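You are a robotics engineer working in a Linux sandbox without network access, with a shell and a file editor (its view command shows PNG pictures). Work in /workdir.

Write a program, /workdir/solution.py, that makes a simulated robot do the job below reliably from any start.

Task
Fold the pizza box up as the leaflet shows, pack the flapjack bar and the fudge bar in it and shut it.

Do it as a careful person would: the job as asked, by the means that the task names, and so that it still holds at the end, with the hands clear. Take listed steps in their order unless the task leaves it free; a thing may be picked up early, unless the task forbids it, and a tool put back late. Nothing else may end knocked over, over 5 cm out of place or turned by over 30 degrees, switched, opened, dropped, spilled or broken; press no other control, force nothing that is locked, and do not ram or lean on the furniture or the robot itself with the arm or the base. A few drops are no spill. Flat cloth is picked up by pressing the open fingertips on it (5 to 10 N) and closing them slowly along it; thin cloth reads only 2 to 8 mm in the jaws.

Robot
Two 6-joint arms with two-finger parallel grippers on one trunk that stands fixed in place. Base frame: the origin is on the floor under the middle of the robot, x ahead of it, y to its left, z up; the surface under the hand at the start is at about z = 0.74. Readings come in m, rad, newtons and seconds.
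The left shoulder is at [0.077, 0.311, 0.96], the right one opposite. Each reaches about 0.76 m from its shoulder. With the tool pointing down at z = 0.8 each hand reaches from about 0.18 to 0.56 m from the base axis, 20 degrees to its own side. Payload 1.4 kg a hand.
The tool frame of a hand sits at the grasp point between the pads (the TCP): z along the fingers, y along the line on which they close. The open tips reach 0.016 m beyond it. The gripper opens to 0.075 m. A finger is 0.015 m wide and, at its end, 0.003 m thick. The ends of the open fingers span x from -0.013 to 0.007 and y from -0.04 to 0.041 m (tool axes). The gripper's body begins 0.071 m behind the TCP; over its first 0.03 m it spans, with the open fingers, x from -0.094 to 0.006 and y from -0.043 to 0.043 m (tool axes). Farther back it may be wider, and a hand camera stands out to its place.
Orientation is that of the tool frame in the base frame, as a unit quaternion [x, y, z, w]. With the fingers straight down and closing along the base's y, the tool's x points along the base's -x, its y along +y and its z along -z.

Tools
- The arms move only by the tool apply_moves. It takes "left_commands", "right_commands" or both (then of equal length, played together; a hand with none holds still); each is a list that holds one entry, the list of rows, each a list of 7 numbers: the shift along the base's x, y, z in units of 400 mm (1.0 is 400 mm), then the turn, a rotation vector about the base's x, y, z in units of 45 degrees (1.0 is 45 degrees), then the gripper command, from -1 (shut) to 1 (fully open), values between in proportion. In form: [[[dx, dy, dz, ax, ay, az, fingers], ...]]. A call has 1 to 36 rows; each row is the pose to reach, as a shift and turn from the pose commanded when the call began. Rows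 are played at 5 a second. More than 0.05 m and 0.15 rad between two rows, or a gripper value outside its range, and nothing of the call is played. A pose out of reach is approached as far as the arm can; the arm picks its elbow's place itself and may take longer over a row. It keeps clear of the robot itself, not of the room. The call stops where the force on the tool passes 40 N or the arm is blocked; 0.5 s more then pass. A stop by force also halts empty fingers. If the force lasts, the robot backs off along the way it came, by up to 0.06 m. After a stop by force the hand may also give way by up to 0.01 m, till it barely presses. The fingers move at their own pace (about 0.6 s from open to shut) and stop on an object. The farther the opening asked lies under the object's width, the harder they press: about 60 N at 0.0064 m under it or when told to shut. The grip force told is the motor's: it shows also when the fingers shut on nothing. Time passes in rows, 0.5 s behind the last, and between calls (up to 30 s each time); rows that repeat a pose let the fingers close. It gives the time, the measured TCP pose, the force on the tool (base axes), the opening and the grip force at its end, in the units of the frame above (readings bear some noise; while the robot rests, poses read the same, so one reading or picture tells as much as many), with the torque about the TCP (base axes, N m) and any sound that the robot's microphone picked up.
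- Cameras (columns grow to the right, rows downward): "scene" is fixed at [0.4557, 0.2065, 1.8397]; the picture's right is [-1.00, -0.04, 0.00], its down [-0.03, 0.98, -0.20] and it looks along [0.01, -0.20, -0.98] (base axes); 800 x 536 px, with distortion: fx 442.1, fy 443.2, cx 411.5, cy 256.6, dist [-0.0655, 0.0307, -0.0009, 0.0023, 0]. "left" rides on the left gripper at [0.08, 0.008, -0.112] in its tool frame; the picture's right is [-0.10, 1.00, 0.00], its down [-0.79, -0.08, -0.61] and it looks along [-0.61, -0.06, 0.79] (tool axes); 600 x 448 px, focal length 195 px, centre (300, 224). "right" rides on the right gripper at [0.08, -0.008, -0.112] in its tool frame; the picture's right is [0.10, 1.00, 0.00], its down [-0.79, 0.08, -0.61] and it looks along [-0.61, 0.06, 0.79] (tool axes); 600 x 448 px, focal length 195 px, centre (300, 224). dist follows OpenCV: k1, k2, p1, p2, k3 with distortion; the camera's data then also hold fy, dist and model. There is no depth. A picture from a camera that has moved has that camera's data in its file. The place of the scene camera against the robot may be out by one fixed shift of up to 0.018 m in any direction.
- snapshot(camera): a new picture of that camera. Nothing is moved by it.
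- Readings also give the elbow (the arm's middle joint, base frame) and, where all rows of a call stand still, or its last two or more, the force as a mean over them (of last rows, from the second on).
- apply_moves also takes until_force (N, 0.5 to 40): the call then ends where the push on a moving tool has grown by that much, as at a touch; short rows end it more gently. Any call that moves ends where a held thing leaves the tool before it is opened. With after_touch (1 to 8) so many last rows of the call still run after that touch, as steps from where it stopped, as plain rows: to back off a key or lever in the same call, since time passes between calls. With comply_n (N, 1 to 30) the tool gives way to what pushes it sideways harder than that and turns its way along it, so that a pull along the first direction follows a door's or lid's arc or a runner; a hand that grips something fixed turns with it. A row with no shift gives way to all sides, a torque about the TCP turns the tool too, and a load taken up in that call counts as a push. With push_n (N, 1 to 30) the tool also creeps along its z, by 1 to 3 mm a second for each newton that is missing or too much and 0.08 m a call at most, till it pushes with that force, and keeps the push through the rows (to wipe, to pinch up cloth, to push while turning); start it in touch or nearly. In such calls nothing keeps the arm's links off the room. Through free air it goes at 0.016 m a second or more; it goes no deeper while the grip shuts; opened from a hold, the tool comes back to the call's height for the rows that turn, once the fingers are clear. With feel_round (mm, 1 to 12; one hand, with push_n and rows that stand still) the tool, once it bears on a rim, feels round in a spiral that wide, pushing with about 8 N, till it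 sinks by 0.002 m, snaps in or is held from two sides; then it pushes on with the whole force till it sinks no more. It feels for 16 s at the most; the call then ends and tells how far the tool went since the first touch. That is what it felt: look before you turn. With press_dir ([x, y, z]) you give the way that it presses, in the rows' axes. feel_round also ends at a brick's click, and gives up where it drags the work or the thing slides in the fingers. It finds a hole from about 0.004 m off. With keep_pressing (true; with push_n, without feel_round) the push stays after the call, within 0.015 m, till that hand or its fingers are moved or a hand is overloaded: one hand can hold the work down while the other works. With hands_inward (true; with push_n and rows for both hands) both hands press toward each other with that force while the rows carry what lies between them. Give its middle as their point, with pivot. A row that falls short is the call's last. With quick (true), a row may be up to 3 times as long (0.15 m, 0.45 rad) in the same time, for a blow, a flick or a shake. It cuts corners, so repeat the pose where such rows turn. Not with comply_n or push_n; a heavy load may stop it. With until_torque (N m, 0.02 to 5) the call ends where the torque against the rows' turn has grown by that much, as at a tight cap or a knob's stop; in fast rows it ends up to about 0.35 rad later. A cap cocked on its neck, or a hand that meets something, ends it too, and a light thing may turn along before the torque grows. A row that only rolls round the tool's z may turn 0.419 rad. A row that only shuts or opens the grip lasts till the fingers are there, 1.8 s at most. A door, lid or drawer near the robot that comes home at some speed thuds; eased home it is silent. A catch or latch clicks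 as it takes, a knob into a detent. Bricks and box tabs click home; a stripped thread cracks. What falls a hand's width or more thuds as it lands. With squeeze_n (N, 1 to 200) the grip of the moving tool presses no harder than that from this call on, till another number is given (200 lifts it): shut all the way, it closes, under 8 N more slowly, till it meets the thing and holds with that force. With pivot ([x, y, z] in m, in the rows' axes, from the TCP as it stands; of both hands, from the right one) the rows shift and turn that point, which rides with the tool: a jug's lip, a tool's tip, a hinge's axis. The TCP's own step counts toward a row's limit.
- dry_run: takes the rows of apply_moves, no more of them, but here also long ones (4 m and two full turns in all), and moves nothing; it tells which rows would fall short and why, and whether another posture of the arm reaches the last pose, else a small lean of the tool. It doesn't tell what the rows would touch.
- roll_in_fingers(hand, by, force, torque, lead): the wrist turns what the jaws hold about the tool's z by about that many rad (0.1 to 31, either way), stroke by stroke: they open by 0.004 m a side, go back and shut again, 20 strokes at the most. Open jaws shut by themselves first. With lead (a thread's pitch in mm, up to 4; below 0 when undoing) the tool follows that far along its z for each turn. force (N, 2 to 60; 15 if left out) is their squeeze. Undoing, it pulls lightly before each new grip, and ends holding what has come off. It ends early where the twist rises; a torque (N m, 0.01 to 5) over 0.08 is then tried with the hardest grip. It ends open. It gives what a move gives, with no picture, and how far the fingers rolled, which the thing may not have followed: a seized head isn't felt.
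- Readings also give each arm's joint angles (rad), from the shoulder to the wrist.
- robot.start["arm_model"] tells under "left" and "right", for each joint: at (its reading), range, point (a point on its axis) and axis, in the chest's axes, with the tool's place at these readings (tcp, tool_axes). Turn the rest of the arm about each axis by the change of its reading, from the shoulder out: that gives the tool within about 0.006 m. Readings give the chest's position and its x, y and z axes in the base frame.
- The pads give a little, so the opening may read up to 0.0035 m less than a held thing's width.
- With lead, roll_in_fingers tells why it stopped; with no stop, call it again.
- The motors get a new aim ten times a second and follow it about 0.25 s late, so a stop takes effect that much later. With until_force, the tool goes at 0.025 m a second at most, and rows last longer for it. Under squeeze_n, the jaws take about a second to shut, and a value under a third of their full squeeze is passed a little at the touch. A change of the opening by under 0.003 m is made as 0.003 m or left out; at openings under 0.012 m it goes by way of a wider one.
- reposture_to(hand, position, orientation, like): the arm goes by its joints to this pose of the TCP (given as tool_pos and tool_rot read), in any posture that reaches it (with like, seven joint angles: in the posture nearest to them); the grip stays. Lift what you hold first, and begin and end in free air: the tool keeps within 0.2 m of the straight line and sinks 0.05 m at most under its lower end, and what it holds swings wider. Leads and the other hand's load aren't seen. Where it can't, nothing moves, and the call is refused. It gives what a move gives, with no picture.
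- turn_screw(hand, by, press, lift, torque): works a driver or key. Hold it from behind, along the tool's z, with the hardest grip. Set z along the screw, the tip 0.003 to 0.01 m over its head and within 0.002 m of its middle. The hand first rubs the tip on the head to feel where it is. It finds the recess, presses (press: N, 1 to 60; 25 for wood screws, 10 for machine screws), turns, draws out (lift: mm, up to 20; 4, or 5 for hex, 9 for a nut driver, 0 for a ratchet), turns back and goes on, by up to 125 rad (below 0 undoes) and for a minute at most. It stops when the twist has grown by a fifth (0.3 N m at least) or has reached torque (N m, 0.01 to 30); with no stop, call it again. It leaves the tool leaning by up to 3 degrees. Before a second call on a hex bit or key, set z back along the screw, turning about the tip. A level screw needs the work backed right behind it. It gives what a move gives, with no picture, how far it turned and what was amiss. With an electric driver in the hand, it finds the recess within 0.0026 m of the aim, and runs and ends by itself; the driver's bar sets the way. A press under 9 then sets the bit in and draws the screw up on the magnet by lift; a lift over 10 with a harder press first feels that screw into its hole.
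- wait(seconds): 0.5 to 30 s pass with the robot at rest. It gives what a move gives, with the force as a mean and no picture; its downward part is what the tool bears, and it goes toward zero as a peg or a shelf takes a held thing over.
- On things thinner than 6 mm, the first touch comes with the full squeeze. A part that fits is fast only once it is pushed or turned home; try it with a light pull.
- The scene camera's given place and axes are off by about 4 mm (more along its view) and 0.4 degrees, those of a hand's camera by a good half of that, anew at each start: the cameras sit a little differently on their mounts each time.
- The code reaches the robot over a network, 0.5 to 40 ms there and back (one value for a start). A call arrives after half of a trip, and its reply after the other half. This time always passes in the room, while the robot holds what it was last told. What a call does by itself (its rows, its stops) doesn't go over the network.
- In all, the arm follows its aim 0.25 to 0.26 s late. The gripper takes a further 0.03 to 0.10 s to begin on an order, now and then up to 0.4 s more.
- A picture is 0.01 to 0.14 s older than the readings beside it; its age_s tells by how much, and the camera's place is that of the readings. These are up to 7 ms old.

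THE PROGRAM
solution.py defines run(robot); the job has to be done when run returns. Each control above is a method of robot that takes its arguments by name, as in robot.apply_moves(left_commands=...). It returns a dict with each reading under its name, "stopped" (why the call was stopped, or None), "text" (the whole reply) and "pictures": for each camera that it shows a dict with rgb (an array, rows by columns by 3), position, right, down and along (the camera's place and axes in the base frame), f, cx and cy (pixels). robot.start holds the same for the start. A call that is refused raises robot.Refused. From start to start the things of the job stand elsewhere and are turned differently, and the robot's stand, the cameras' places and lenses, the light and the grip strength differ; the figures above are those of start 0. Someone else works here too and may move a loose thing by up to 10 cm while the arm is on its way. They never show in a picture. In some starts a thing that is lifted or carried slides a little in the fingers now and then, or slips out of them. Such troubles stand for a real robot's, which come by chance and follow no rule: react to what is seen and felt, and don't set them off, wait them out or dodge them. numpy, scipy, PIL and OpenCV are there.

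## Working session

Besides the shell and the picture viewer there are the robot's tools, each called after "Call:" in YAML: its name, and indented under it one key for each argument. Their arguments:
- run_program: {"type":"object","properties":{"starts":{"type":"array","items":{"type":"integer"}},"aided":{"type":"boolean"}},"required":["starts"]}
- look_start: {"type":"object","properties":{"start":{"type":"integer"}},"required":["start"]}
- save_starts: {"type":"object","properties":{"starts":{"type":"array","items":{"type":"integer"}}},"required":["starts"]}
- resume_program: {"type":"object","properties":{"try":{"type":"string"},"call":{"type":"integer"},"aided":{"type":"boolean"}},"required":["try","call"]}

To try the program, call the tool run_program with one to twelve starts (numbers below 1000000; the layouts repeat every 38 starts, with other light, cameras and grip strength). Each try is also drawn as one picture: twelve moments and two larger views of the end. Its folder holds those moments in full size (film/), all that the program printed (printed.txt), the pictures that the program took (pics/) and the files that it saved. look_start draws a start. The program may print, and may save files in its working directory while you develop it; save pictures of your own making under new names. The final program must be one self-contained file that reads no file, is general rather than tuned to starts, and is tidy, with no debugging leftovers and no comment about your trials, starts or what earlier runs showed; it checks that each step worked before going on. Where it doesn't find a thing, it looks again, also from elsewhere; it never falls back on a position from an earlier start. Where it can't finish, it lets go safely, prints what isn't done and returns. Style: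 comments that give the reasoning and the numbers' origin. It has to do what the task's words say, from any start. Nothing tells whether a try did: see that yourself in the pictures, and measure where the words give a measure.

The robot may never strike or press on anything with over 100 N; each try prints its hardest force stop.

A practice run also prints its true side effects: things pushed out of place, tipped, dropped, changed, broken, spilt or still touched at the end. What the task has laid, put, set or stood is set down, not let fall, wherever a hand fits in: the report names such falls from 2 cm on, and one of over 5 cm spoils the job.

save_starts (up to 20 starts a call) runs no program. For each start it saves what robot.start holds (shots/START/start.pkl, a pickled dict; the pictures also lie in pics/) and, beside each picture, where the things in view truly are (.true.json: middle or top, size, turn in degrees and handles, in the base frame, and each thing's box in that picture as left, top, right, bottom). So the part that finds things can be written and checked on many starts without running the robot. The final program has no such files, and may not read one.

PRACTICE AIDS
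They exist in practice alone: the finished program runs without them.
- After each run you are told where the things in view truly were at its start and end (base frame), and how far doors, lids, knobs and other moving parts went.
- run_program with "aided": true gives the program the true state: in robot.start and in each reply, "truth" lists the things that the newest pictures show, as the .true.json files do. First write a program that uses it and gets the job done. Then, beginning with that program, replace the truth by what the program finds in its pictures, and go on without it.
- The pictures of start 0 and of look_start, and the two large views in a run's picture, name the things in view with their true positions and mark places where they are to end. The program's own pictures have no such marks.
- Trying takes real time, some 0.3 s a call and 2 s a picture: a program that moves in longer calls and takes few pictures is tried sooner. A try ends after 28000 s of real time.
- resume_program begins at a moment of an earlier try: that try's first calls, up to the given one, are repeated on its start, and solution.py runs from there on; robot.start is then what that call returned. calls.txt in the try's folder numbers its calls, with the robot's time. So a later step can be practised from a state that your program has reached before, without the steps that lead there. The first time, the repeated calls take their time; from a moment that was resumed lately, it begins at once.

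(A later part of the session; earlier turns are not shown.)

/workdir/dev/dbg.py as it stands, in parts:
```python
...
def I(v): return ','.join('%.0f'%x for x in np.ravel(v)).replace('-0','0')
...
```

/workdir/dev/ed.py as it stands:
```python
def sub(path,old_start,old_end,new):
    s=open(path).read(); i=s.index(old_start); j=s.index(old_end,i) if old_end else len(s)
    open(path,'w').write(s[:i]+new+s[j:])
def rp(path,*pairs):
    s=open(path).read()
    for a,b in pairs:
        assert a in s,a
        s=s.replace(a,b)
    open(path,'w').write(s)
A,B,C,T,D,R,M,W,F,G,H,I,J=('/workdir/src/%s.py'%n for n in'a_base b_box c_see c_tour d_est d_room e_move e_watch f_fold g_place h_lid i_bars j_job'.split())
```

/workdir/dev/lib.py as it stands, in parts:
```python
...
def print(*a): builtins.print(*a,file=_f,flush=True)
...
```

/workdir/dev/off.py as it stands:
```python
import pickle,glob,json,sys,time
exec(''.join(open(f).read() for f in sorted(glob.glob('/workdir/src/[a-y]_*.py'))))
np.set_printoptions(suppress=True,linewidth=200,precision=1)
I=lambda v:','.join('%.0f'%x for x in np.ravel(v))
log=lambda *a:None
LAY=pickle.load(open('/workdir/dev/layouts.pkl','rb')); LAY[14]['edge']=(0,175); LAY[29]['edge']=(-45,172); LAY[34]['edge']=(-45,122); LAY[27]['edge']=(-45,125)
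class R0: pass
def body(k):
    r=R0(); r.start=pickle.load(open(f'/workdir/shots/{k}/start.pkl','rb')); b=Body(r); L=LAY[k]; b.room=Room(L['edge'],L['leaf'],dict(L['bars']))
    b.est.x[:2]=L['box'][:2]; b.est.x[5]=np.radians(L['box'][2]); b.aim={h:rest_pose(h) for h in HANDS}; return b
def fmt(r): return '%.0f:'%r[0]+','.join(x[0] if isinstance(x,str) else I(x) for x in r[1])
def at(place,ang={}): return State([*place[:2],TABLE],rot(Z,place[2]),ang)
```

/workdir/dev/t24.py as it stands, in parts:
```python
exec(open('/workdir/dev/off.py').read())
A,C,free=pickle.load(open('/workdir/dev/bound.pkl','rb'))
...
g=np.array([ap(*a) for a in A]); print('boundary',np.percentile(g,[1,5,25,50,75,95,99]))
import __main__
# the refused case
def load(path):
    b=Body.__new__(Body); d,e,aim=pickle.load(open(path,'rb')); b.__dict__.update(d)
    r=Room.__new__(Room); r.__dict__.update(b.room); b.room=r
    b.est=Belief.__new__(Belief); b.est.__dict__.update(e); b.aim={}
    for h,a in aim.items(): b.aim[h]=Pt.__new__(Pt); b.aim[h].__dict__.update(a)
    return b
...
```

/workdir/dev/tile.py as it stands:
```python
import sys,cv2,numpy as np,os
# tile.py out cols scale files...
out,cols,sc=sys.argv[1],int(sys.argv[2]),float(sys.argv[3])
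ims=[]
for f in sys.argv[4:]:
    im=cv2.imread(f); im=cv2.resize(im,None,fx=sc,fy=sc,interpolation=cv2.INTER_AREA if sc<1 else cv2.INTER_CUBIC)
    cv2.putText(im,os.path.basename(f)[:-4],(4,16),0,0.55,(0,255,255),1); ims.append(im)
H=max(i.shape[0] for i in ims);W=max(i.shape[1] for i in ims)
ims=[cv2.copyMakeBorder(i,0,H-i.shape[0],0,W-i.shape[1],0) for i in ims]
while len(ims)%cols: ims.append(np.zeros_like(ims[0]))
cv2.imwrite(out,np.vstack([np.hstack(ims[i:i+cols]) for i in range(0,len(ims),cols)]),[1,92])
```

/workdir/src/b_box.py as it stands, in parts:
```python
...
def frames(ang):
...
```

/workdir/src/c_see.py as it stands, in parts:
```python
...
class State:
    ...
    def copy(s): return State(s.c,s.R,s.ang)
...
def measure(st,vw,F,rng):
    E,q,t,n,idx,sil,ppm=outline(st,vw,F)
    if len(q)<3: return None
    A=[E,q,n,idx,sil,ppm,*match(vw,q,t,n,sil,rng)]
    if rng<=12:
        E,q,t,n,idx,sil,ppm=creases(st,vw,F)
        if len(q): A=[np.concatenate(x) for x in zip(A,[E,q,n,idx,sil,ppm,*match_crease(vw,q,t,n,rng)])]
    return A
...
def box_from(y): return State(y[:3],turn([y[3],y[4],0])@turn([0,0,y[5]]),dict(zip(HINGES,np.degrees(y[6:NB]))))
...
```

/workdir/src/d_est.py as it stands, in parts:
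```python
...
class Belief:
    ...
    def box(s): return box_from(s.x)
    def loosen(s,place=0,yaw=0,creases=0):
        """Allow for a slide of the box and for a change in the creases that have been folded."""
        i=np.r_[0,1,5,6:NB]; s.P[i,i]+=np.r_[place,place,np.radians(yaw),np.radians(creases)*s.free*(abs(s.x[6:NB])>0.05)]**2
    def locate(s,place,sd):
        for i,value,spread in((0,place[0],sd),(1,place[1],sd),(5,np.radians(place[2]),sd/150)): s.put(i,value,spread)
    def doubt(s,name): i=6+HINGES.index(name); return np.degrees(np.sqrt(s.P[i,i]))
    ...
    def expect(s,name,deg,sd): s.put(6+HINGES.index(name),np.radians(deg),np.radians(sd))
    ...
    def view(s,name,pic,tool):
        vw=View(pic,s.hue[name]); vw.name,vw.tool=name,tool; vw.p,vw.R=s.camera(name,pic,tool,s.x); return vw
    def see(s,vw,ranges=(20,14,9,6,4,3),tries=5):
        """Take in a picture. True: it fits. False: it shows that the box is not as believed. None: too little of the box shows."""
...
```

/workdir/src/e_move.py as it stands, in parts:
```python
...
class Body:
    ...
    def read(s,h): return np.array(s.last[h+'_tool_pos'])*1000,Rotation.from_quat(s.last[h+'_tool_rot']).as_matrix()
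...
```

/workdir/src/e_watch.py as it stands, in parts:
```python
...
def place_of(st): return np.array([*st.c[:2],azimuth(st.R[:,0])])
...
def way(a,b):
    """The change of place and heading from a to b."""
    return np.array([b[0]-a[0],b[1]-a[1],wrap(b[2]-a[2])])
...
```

View /workdir/view/a.jpg

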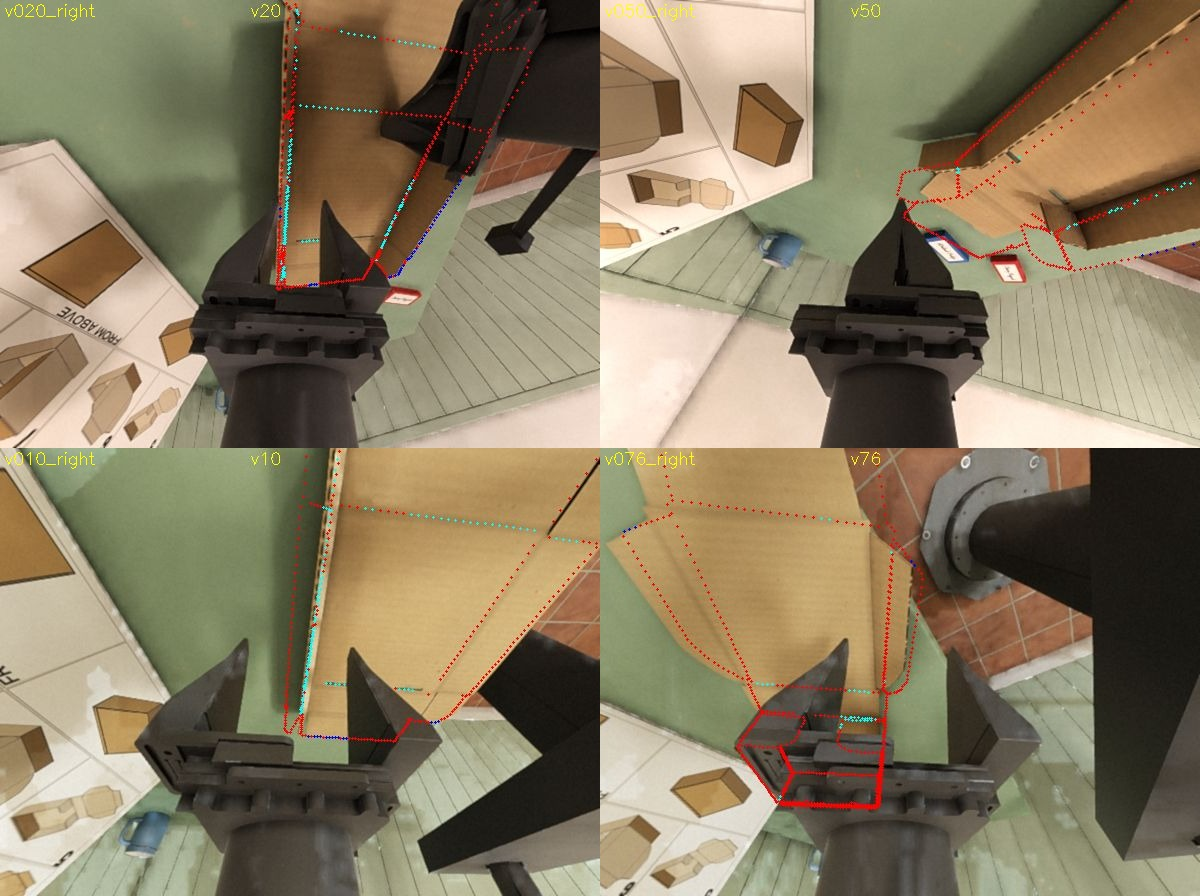

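```bash
cd /workdir && ls runs/*/v*.pkl | cut -d/ -f2 | uniq -c | tr '\n' ' '; cat > dev/bench.py <<'E'
# bench.py [glob..]: each saved picture with the prior it had
exec(open('/workdir/dev/off.py').read())
from multiprocessing import Pool
def loadv(f):
    name,pic,tool,priors,T=pickle.load(open(f,'rb')); pic['rgb']=cv2.imdecode(pic['rgb'],1); return name,pic,tool,priors,T
def belief(x,P):
    e=Belief.__new__(Belief); e.x=x.copy(); P=P.astype(float); w,V=np.linalg.eigh(P/np.sqrt(np.outer(np.diag(P),np.diag(P)))); e.P=(V*np.maximum(w,1e-7))@V.T*np.sqrt(np.outer(np.diag(P),np.diag(P))); e.hue={c:25. for c in('left','right','scene')}; e.free=np.ones(len(HINGES),bool); return e
def draw(st,vw,sc=1):
    im=cv2.resize(vw.pic['rgb'][...,::-1],None,fx=sc,fy=sc); A=measure(st,vw,st.frames(),3)
    if A is None: return im
    E,q,n,idx,sil,ppm,d,good=A
    for qq,s,g in zip(q,sil,good): cv2.circle(im,tuple(int(x) for x in (qq+0.5)*sc),1,((255,0,0) if s else (255,255,0)) if g else (0,0,255),-1)
    return im
def one(f):
    "the true angles with a known error as the prior: what does this picture alone say?"
    name,pic,tool,priors,T=loadv(f)
    if not T or not priors or name=='scene': return None
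    x,P,a,k=priors[0]; e=belief(x,P); dice=np.random.default_rng(sum(map(ord,f)))
    if np.linalg.norm(way(place_of(e.box()),T[0])*[1,1,3])>25: e.locate(T[0],8)
    for n in HINGES:
        t=T[1].get(n,0); sd=5 if abs(t)>3 and n not in('top',) else 0.5
        e.expect(n,t+dice.normal()*sd*0.8,sd)
    e.loosen(place=3,yaw=1); vw=e.view(name,pic,tool); t0=time.process_time(); seen=e.see(vw,*a,**k); st=e.box()
    return f,seen,vw.share,vw.count,vw.miss,{n:(st.ang[n]-T[1].get(n,0),e.doubt(n)) for n in HINGES if abs(T[1].get(n,0))>3},time.process_time()-t0
if __name__=='__main__':
    fs=sorted(f for g in(sys.argv[1:] or['06[7-9]*']) for f in glob.glob('/workdir/runs/%s/v*.pkl'%g))
    R=[r for r in Pool(2).map(one,fs) if r]; pickle.dump(R,open('/tmp/bench.pkl','wb'))
    print(len(R),Counter(r[1] for r in R),'share',np.percentile([r[2]*100 for r in R],[2,5,10,25,50,90]),'cpu %.2f'%np.mean([r[6] for r in R]))
    print('FAIL',*[r[0][14:-4].replace('_start','_')+':%.2f'%r[2] for r in R if r[1] is False])
    for kind in('side','fear','bear','wing','inner'):
        E=np.array([v for r in R if r[1] for n,v in r[5].items() if n.startswith(kind)]).reshape(-1,2)
        for lo,hi in((0,1.5),(1.5,3.5)):
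            e=E[(E[:,1]>=lo)&(E[:,1]<hi),0]
            if len(e): print(kind,'sd<%.1f'%hi,len(e),'mean %.1f'%e.mean(),'abs',np.percentile(abs(e),[50,80,95,100]))
E
OMP_NUM_THREADS=1 python3 dev/bench.py
```

```text
    135 063_start0      39 063_start26       8 064_start0       5 065_start0       7 066_start0      13 067_start0      13 067_start1      13 067_start16      13 067_start26       9 067_start33       9 067_start9      78 069_start26      52 069_start9 192 Counter({True: 187, False: 5}) share [54.4 59.5 64.7 75.1 80.5 89.2] cpu 0.30
FAIL 069_26/v010:0.47 069_26/v065:0.52 069_26/v072:0.55 069_9/v020:0.53 069_9/v050:0.07
side sd<1.5 142 mean 0.1 abs [0.8 1.7 5.  8.5]
side sd<3.5 76 mean -0.5 abs [1.3 2.5 5.4 8.6]
fear sd<1.5 37 mean 0.8 abs [1.  1.7 3.8 4.3]
fear sd<3.5 36 mean 0.0 abs [1.4 2.4 3.6 4.7]
bear sd<1.5 44 mean 0.4 abs [0.8 1.5 2.4 4. ]
bear sd<3.5 27 mean 0.5 abs [1.3 3.3 6.2 7.8]
wing sd<1.5 1 mean -0.4 abs [0.4 0.4 0.4 0.4]
wing sd<3.5 4 mean 0.6 abs [0.5 1.2 1.9 2.1]
inner sd<1.5 6 mean -1.6 abs [1.2 3.1 3.5 3.7]
inner sd<3.5 12 mean -0.3 abs [1.9 3.7 6.5 9.5]
```

```bash
cd /workdir && cat > dev/t25.py <<'E'
exec(open('/workdir/dev/bench.py').read().split("if __name__")[0])
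R=pickle.load(open('/tmp/bench.pkl','rb'))
print(*['%s %s %.0f~%.1f;'%(r[0][14:-4].replace('_start','_'),n,*v) for r in R if r[1] for n,v in r[5].items() if abs(v[0])>4 and v[1]<2 and n!='top'])
keep={}
_fit=fit
def fit(vw,*a):
    y,C=_fit(vw,*a); keep['y']=y; return y,C
_view=Belief.view
def view(s,*a): keep['vw']=_view(s,*a); return keep['vw']
Belief.view=view
for i,f in enumerate(sys.argv[1:]):
    r=one('/workdir/runs/%s.pkl'%f); print(r[1:5],{n:I(v) for n,v in r[5].items()}); cv2.imwrite('/tmp/o%d.png'%i,draw(box_from(keep['y']),keep['vw'],2)[:680,200:1000])
E
python3 dev/t25.py 069_start26/v010 069_start9/v016 069_start26/v072 069_start26/v065; python3 dev/tile.py view/a.jpg 2 0.85 /tmp/o[0-3].png
```

```text
069_26/v013 side- 7~0.7; 069_26/v022 side+ 6~0.8; 069_26/v022 side- -6~2.0; 069_26/v043 side+ 8~0.7; 069_26/v043 side- -7~1.9; 069_26/v043 bear- 8~1.5; 069_26/v044 fear+ -5~1.9; 069_26/v055 side+ 5~1.1; 069_26/v057 side+ 5~0.5; 069_26/v059 front -6~1.2; 069_26/v060 bear+ 5~1.9; 069_26/v063 front 4~0.9; 069_26/v069 front 4~1.2; 069_26/v070 side+ 6~0.7; 069_26/v070 side- -5~1.0; 069_26/v070 fear- 4~1.5; 069_26/v071 front -5~1.3; 069_9/v015 side+ 5~0.7; 069_9/v016 side+ 8~0.8; 069_9/v024 side+ 5~0.7; 069_9/v029 side+ -4~1.5; 069_9/v031 side+ -5~1.6; 069_9/v036 fear- 4~1.1;
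(False, np.float64(0.46794871794871795), 208, 79) {'side-': '-6,5'}
(True, np.float64(0.5705882352941176), 238, 68) {'side+': '8,1', 'side-': '-8,3'}
(False, np.float64(0.5459183673469388), 180, 89) {'top': '-1,0', 'inner': '6,5', 'side+': '-3,5', 'fear+': '2,5', 'bear+': '-2,5', 'side-': '-4,5', 'bear-': '3,5'}
(False, np.float64(0.5158730158730159), 164, 57) {'front': '-0,5', 'top': '0,0', 'inner': '5,5', 'side+': '9,5', 'fear+': '-1,5', 'bear+': '-1,5', 'side-': '-2,5', 'fear-': '0,5', 'bear-': '-5,5'}
```

View /workdir/view/a.jpg

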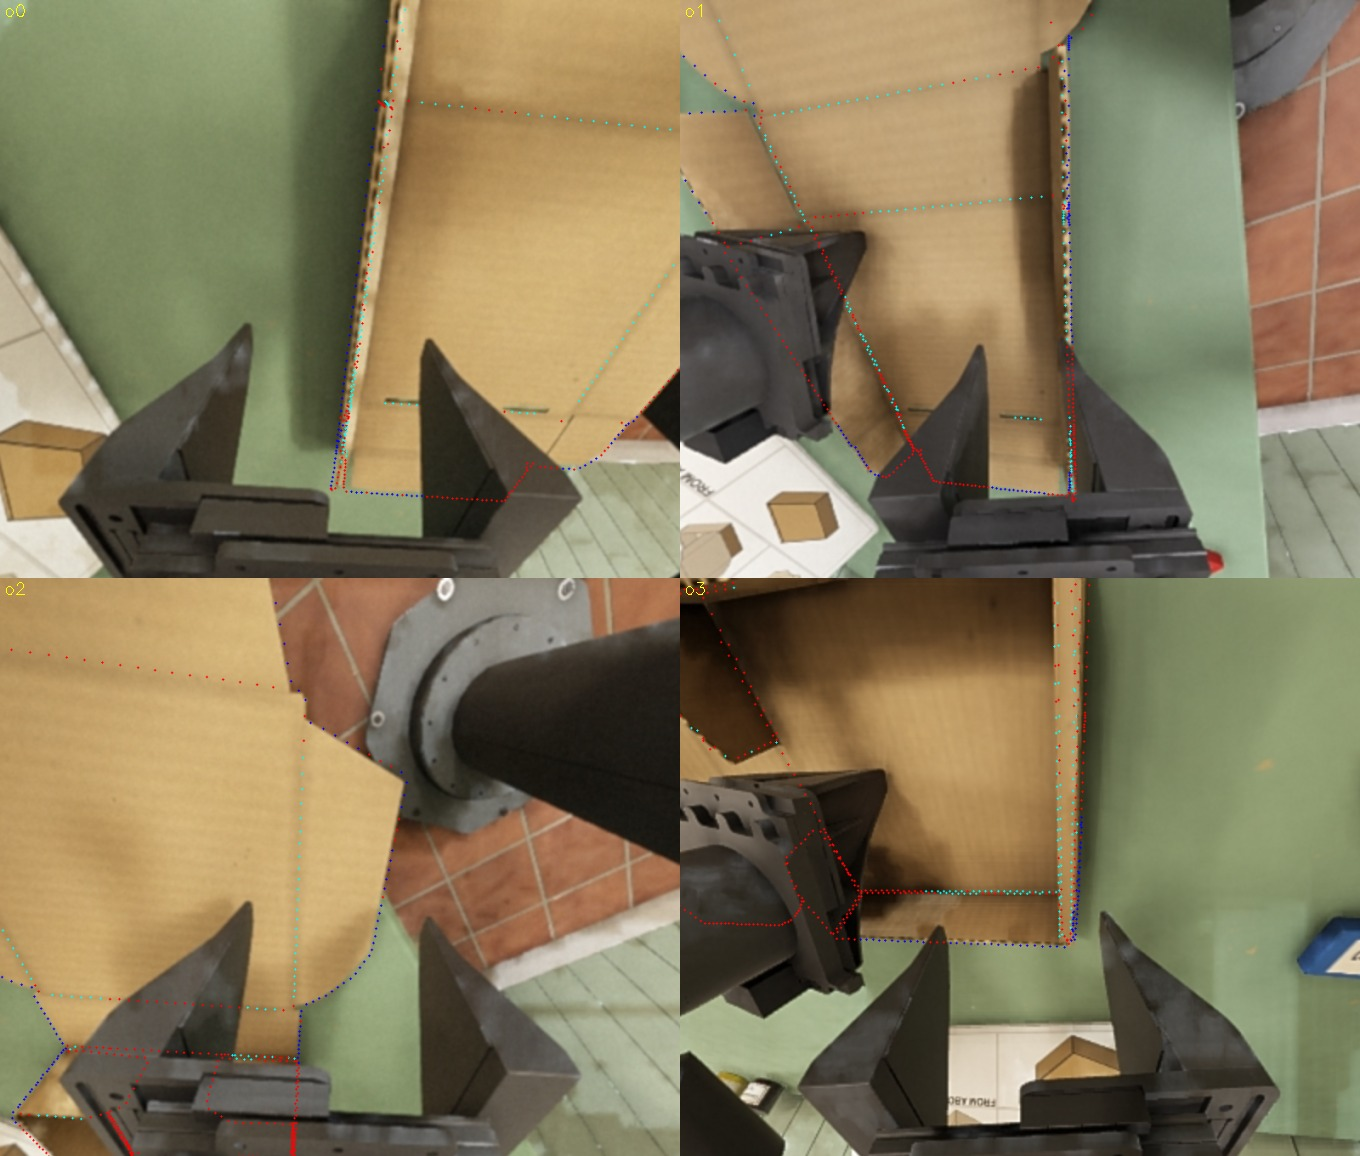

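```bash
cd /workdir && cp -r src dev/src_069 && python3 - <<'E'
exec(open('/workdir/dev/ed.py').read())
rp(C,
("""    return E,q,t,n,idx,sil,tl*2
def _ridges""","""    return E,q,t,n,idx,sil,worth(q,t,n,tl*10)
def worth(q,t,n,spacing):
    \"\"\"What each edge point counts for: points that lie within a few pixels of each other, as on a wall seen edge-on, share one vote.\"\"\"
    across,along=q@n.T-(q*n).sum(1),q@t.T-(q*t).sum(1); reach=np.maximum(spacing,6)
    return 1/((abs(across)<np.maximum(spacing*KX,3))*np.maximum(1-abs(along)/reach,0)).sum(0)
KX,WT,WI=0.5,1.,0.4
def _ridges"""),
("idx,np.zeros(len(q),bool),tl*2","idx,np.zeros(len(q),bool),np.clip(tl*10/6,0.1,1)"),
("w=np.where(sil,1,0.4)*np.clip(ppm*5/6,0.1,1)/","w=WT*np.where(sil,1,WI)*ppm/"),
("*np.clip(ppm*5/6,0.1,1))[shows]","*ppm)[shows]"),
("""        count=int((good&(abs(d)<1.5)).sum()); share=(good&(abs(d)<1.5)&sil).sum()/max((sil&seen).sum(),1)
        miss=int((sil&seen&~(good&(abs(d)<2))).sum())""",
"""        hit=good&(abs(d)<2); count=ppm@hit; miss=ppm@(sil&seen&~hit); share=ppm@(hit&sil)/max(ppm@(hit&sil)+miss,1)"""))
E
cat >> dev/bench.py <<'E'
E
sed -i 's/^def loadv/import os\nexec(os.environ.get("SET",""))\ndef loadv/' dev/bench.py
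export OMP_NUM_THREADS=1; for s in "" "WT=0.3" "WT=0.3;WI=0.15" "WT=0.3;KX=1"; do echo "== $s"; SET="$s" python3 dev/bench.py | grep -v 'wing\|inner'; done
```

```text
== 
192 Counter({True: 189, False: 3}) share [67.7 72.8 75.3 78.6 83.4 91.3] cpu 0.29
FAIL 069_26/v008:0.53 069_26/v065:0.51 069_9/v050:0.08
side sd<1.5 133 mean -0.1 abs [0.7 1.5 3.  9. ]
side sd<3.5 93 mean -0.2 abs [1.1 2.3 4.  6.9]
fear sd<1.5 37 mean 0.7 abs [1.1 1.8 3.3 4.2]
fear sd<3.5 29 mean -0.1 abs [1.2 1.7 3.7 4.6]
bear sd<1.5 45 mean 0.3 abs [0.7 1.4 2.1 4. ]
bear sd<3.5 24 mean 1.0 abs [1.7 4.3 6.1 7.4]
== WT=0.3
192 Counter({True: 188, False: 4}) share [59.8 68.9 73.1 77.2 83.1 91.3] cpu 0.31
FAIL 069_26/v008:0.42 069_26/v053:0.54 069_26/v065:0.49 069_9/v050:0.09
side sd<1.5 66 mean -0.2 abs [0.8 1.6 2.7 5.2]
side sd<3.5 128 mean -0.2 abs [1.  2.1 3.5 5.7]
fear sd<1.5 5 mean 1.3 abs [1.4 1.9 2.2 2.4]
fear sd<3.5 53 mean 0.4 abs [1.2 2.2 3.9 5.1]
bear sd<1.5 4 mean -0.6 abs [0.5 0.8 1.  1.1]
bear sd<3.5 51 mean 0.6 abs [1.1 2.4 5.  6.6]
== WT=0.3;WI=0.15
192 Counter({True: 190, False: 2}) share [62.5 68.7 74.9 77.8 82.9 90.4] cpu 0.29
FAIL 069_26/v065:0.53 069_9/v050:0.09
side sd<1.5 35 mean 0.0 abs [0.7 1.2 1.5 5.4]
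side sd<3.5 160 mean -0.3 abs [1.1 2.2 3.6 5.3]
fear sd<1.5 2 mean 1.6 abs [1.6 1.8 1.8 1.9]
fear sd<3.5 47 mean 0.4 abs [1.3 2.2 4.1 5.9]
bear sd<1.5 4 mean -0.7 abs [0.6 1.  1.2 1.2]
bear sd<3.5 38 mean 0.3 abs [1.3 2.6 4.  5.8]
== WT=0.3;KX=1
192 Counter({True: 188, False: 4}) share [59.  68.5 73.1 77.3 83.4 91.1] cpu 0.33
FAIL 069_26/v008:0.42 069_26/v053:0.50 069_26/v065:0.47 069_9/v050:0.08
side sd<1.5 60 mean -0.4 abs [0.7 1.3 3.  5.4]
side sd<3.5 136 mean -0.2 abs [1.  2.2 3.6 5.3]
fear sd<1.5 3 mean 1.3 abs [1.3 1.6 1.8 1.8]
fear sd<3.5 51 mean 0.6 abs [1.3 2.3 3.8 4.5]
bear sd<1.5 3 mean -0.6 abs [0.4 0.9 1.1 1.2]
bear sd<3.5 46 mean 0.3 abs [1.3 2.2 5.2 8.4]
```

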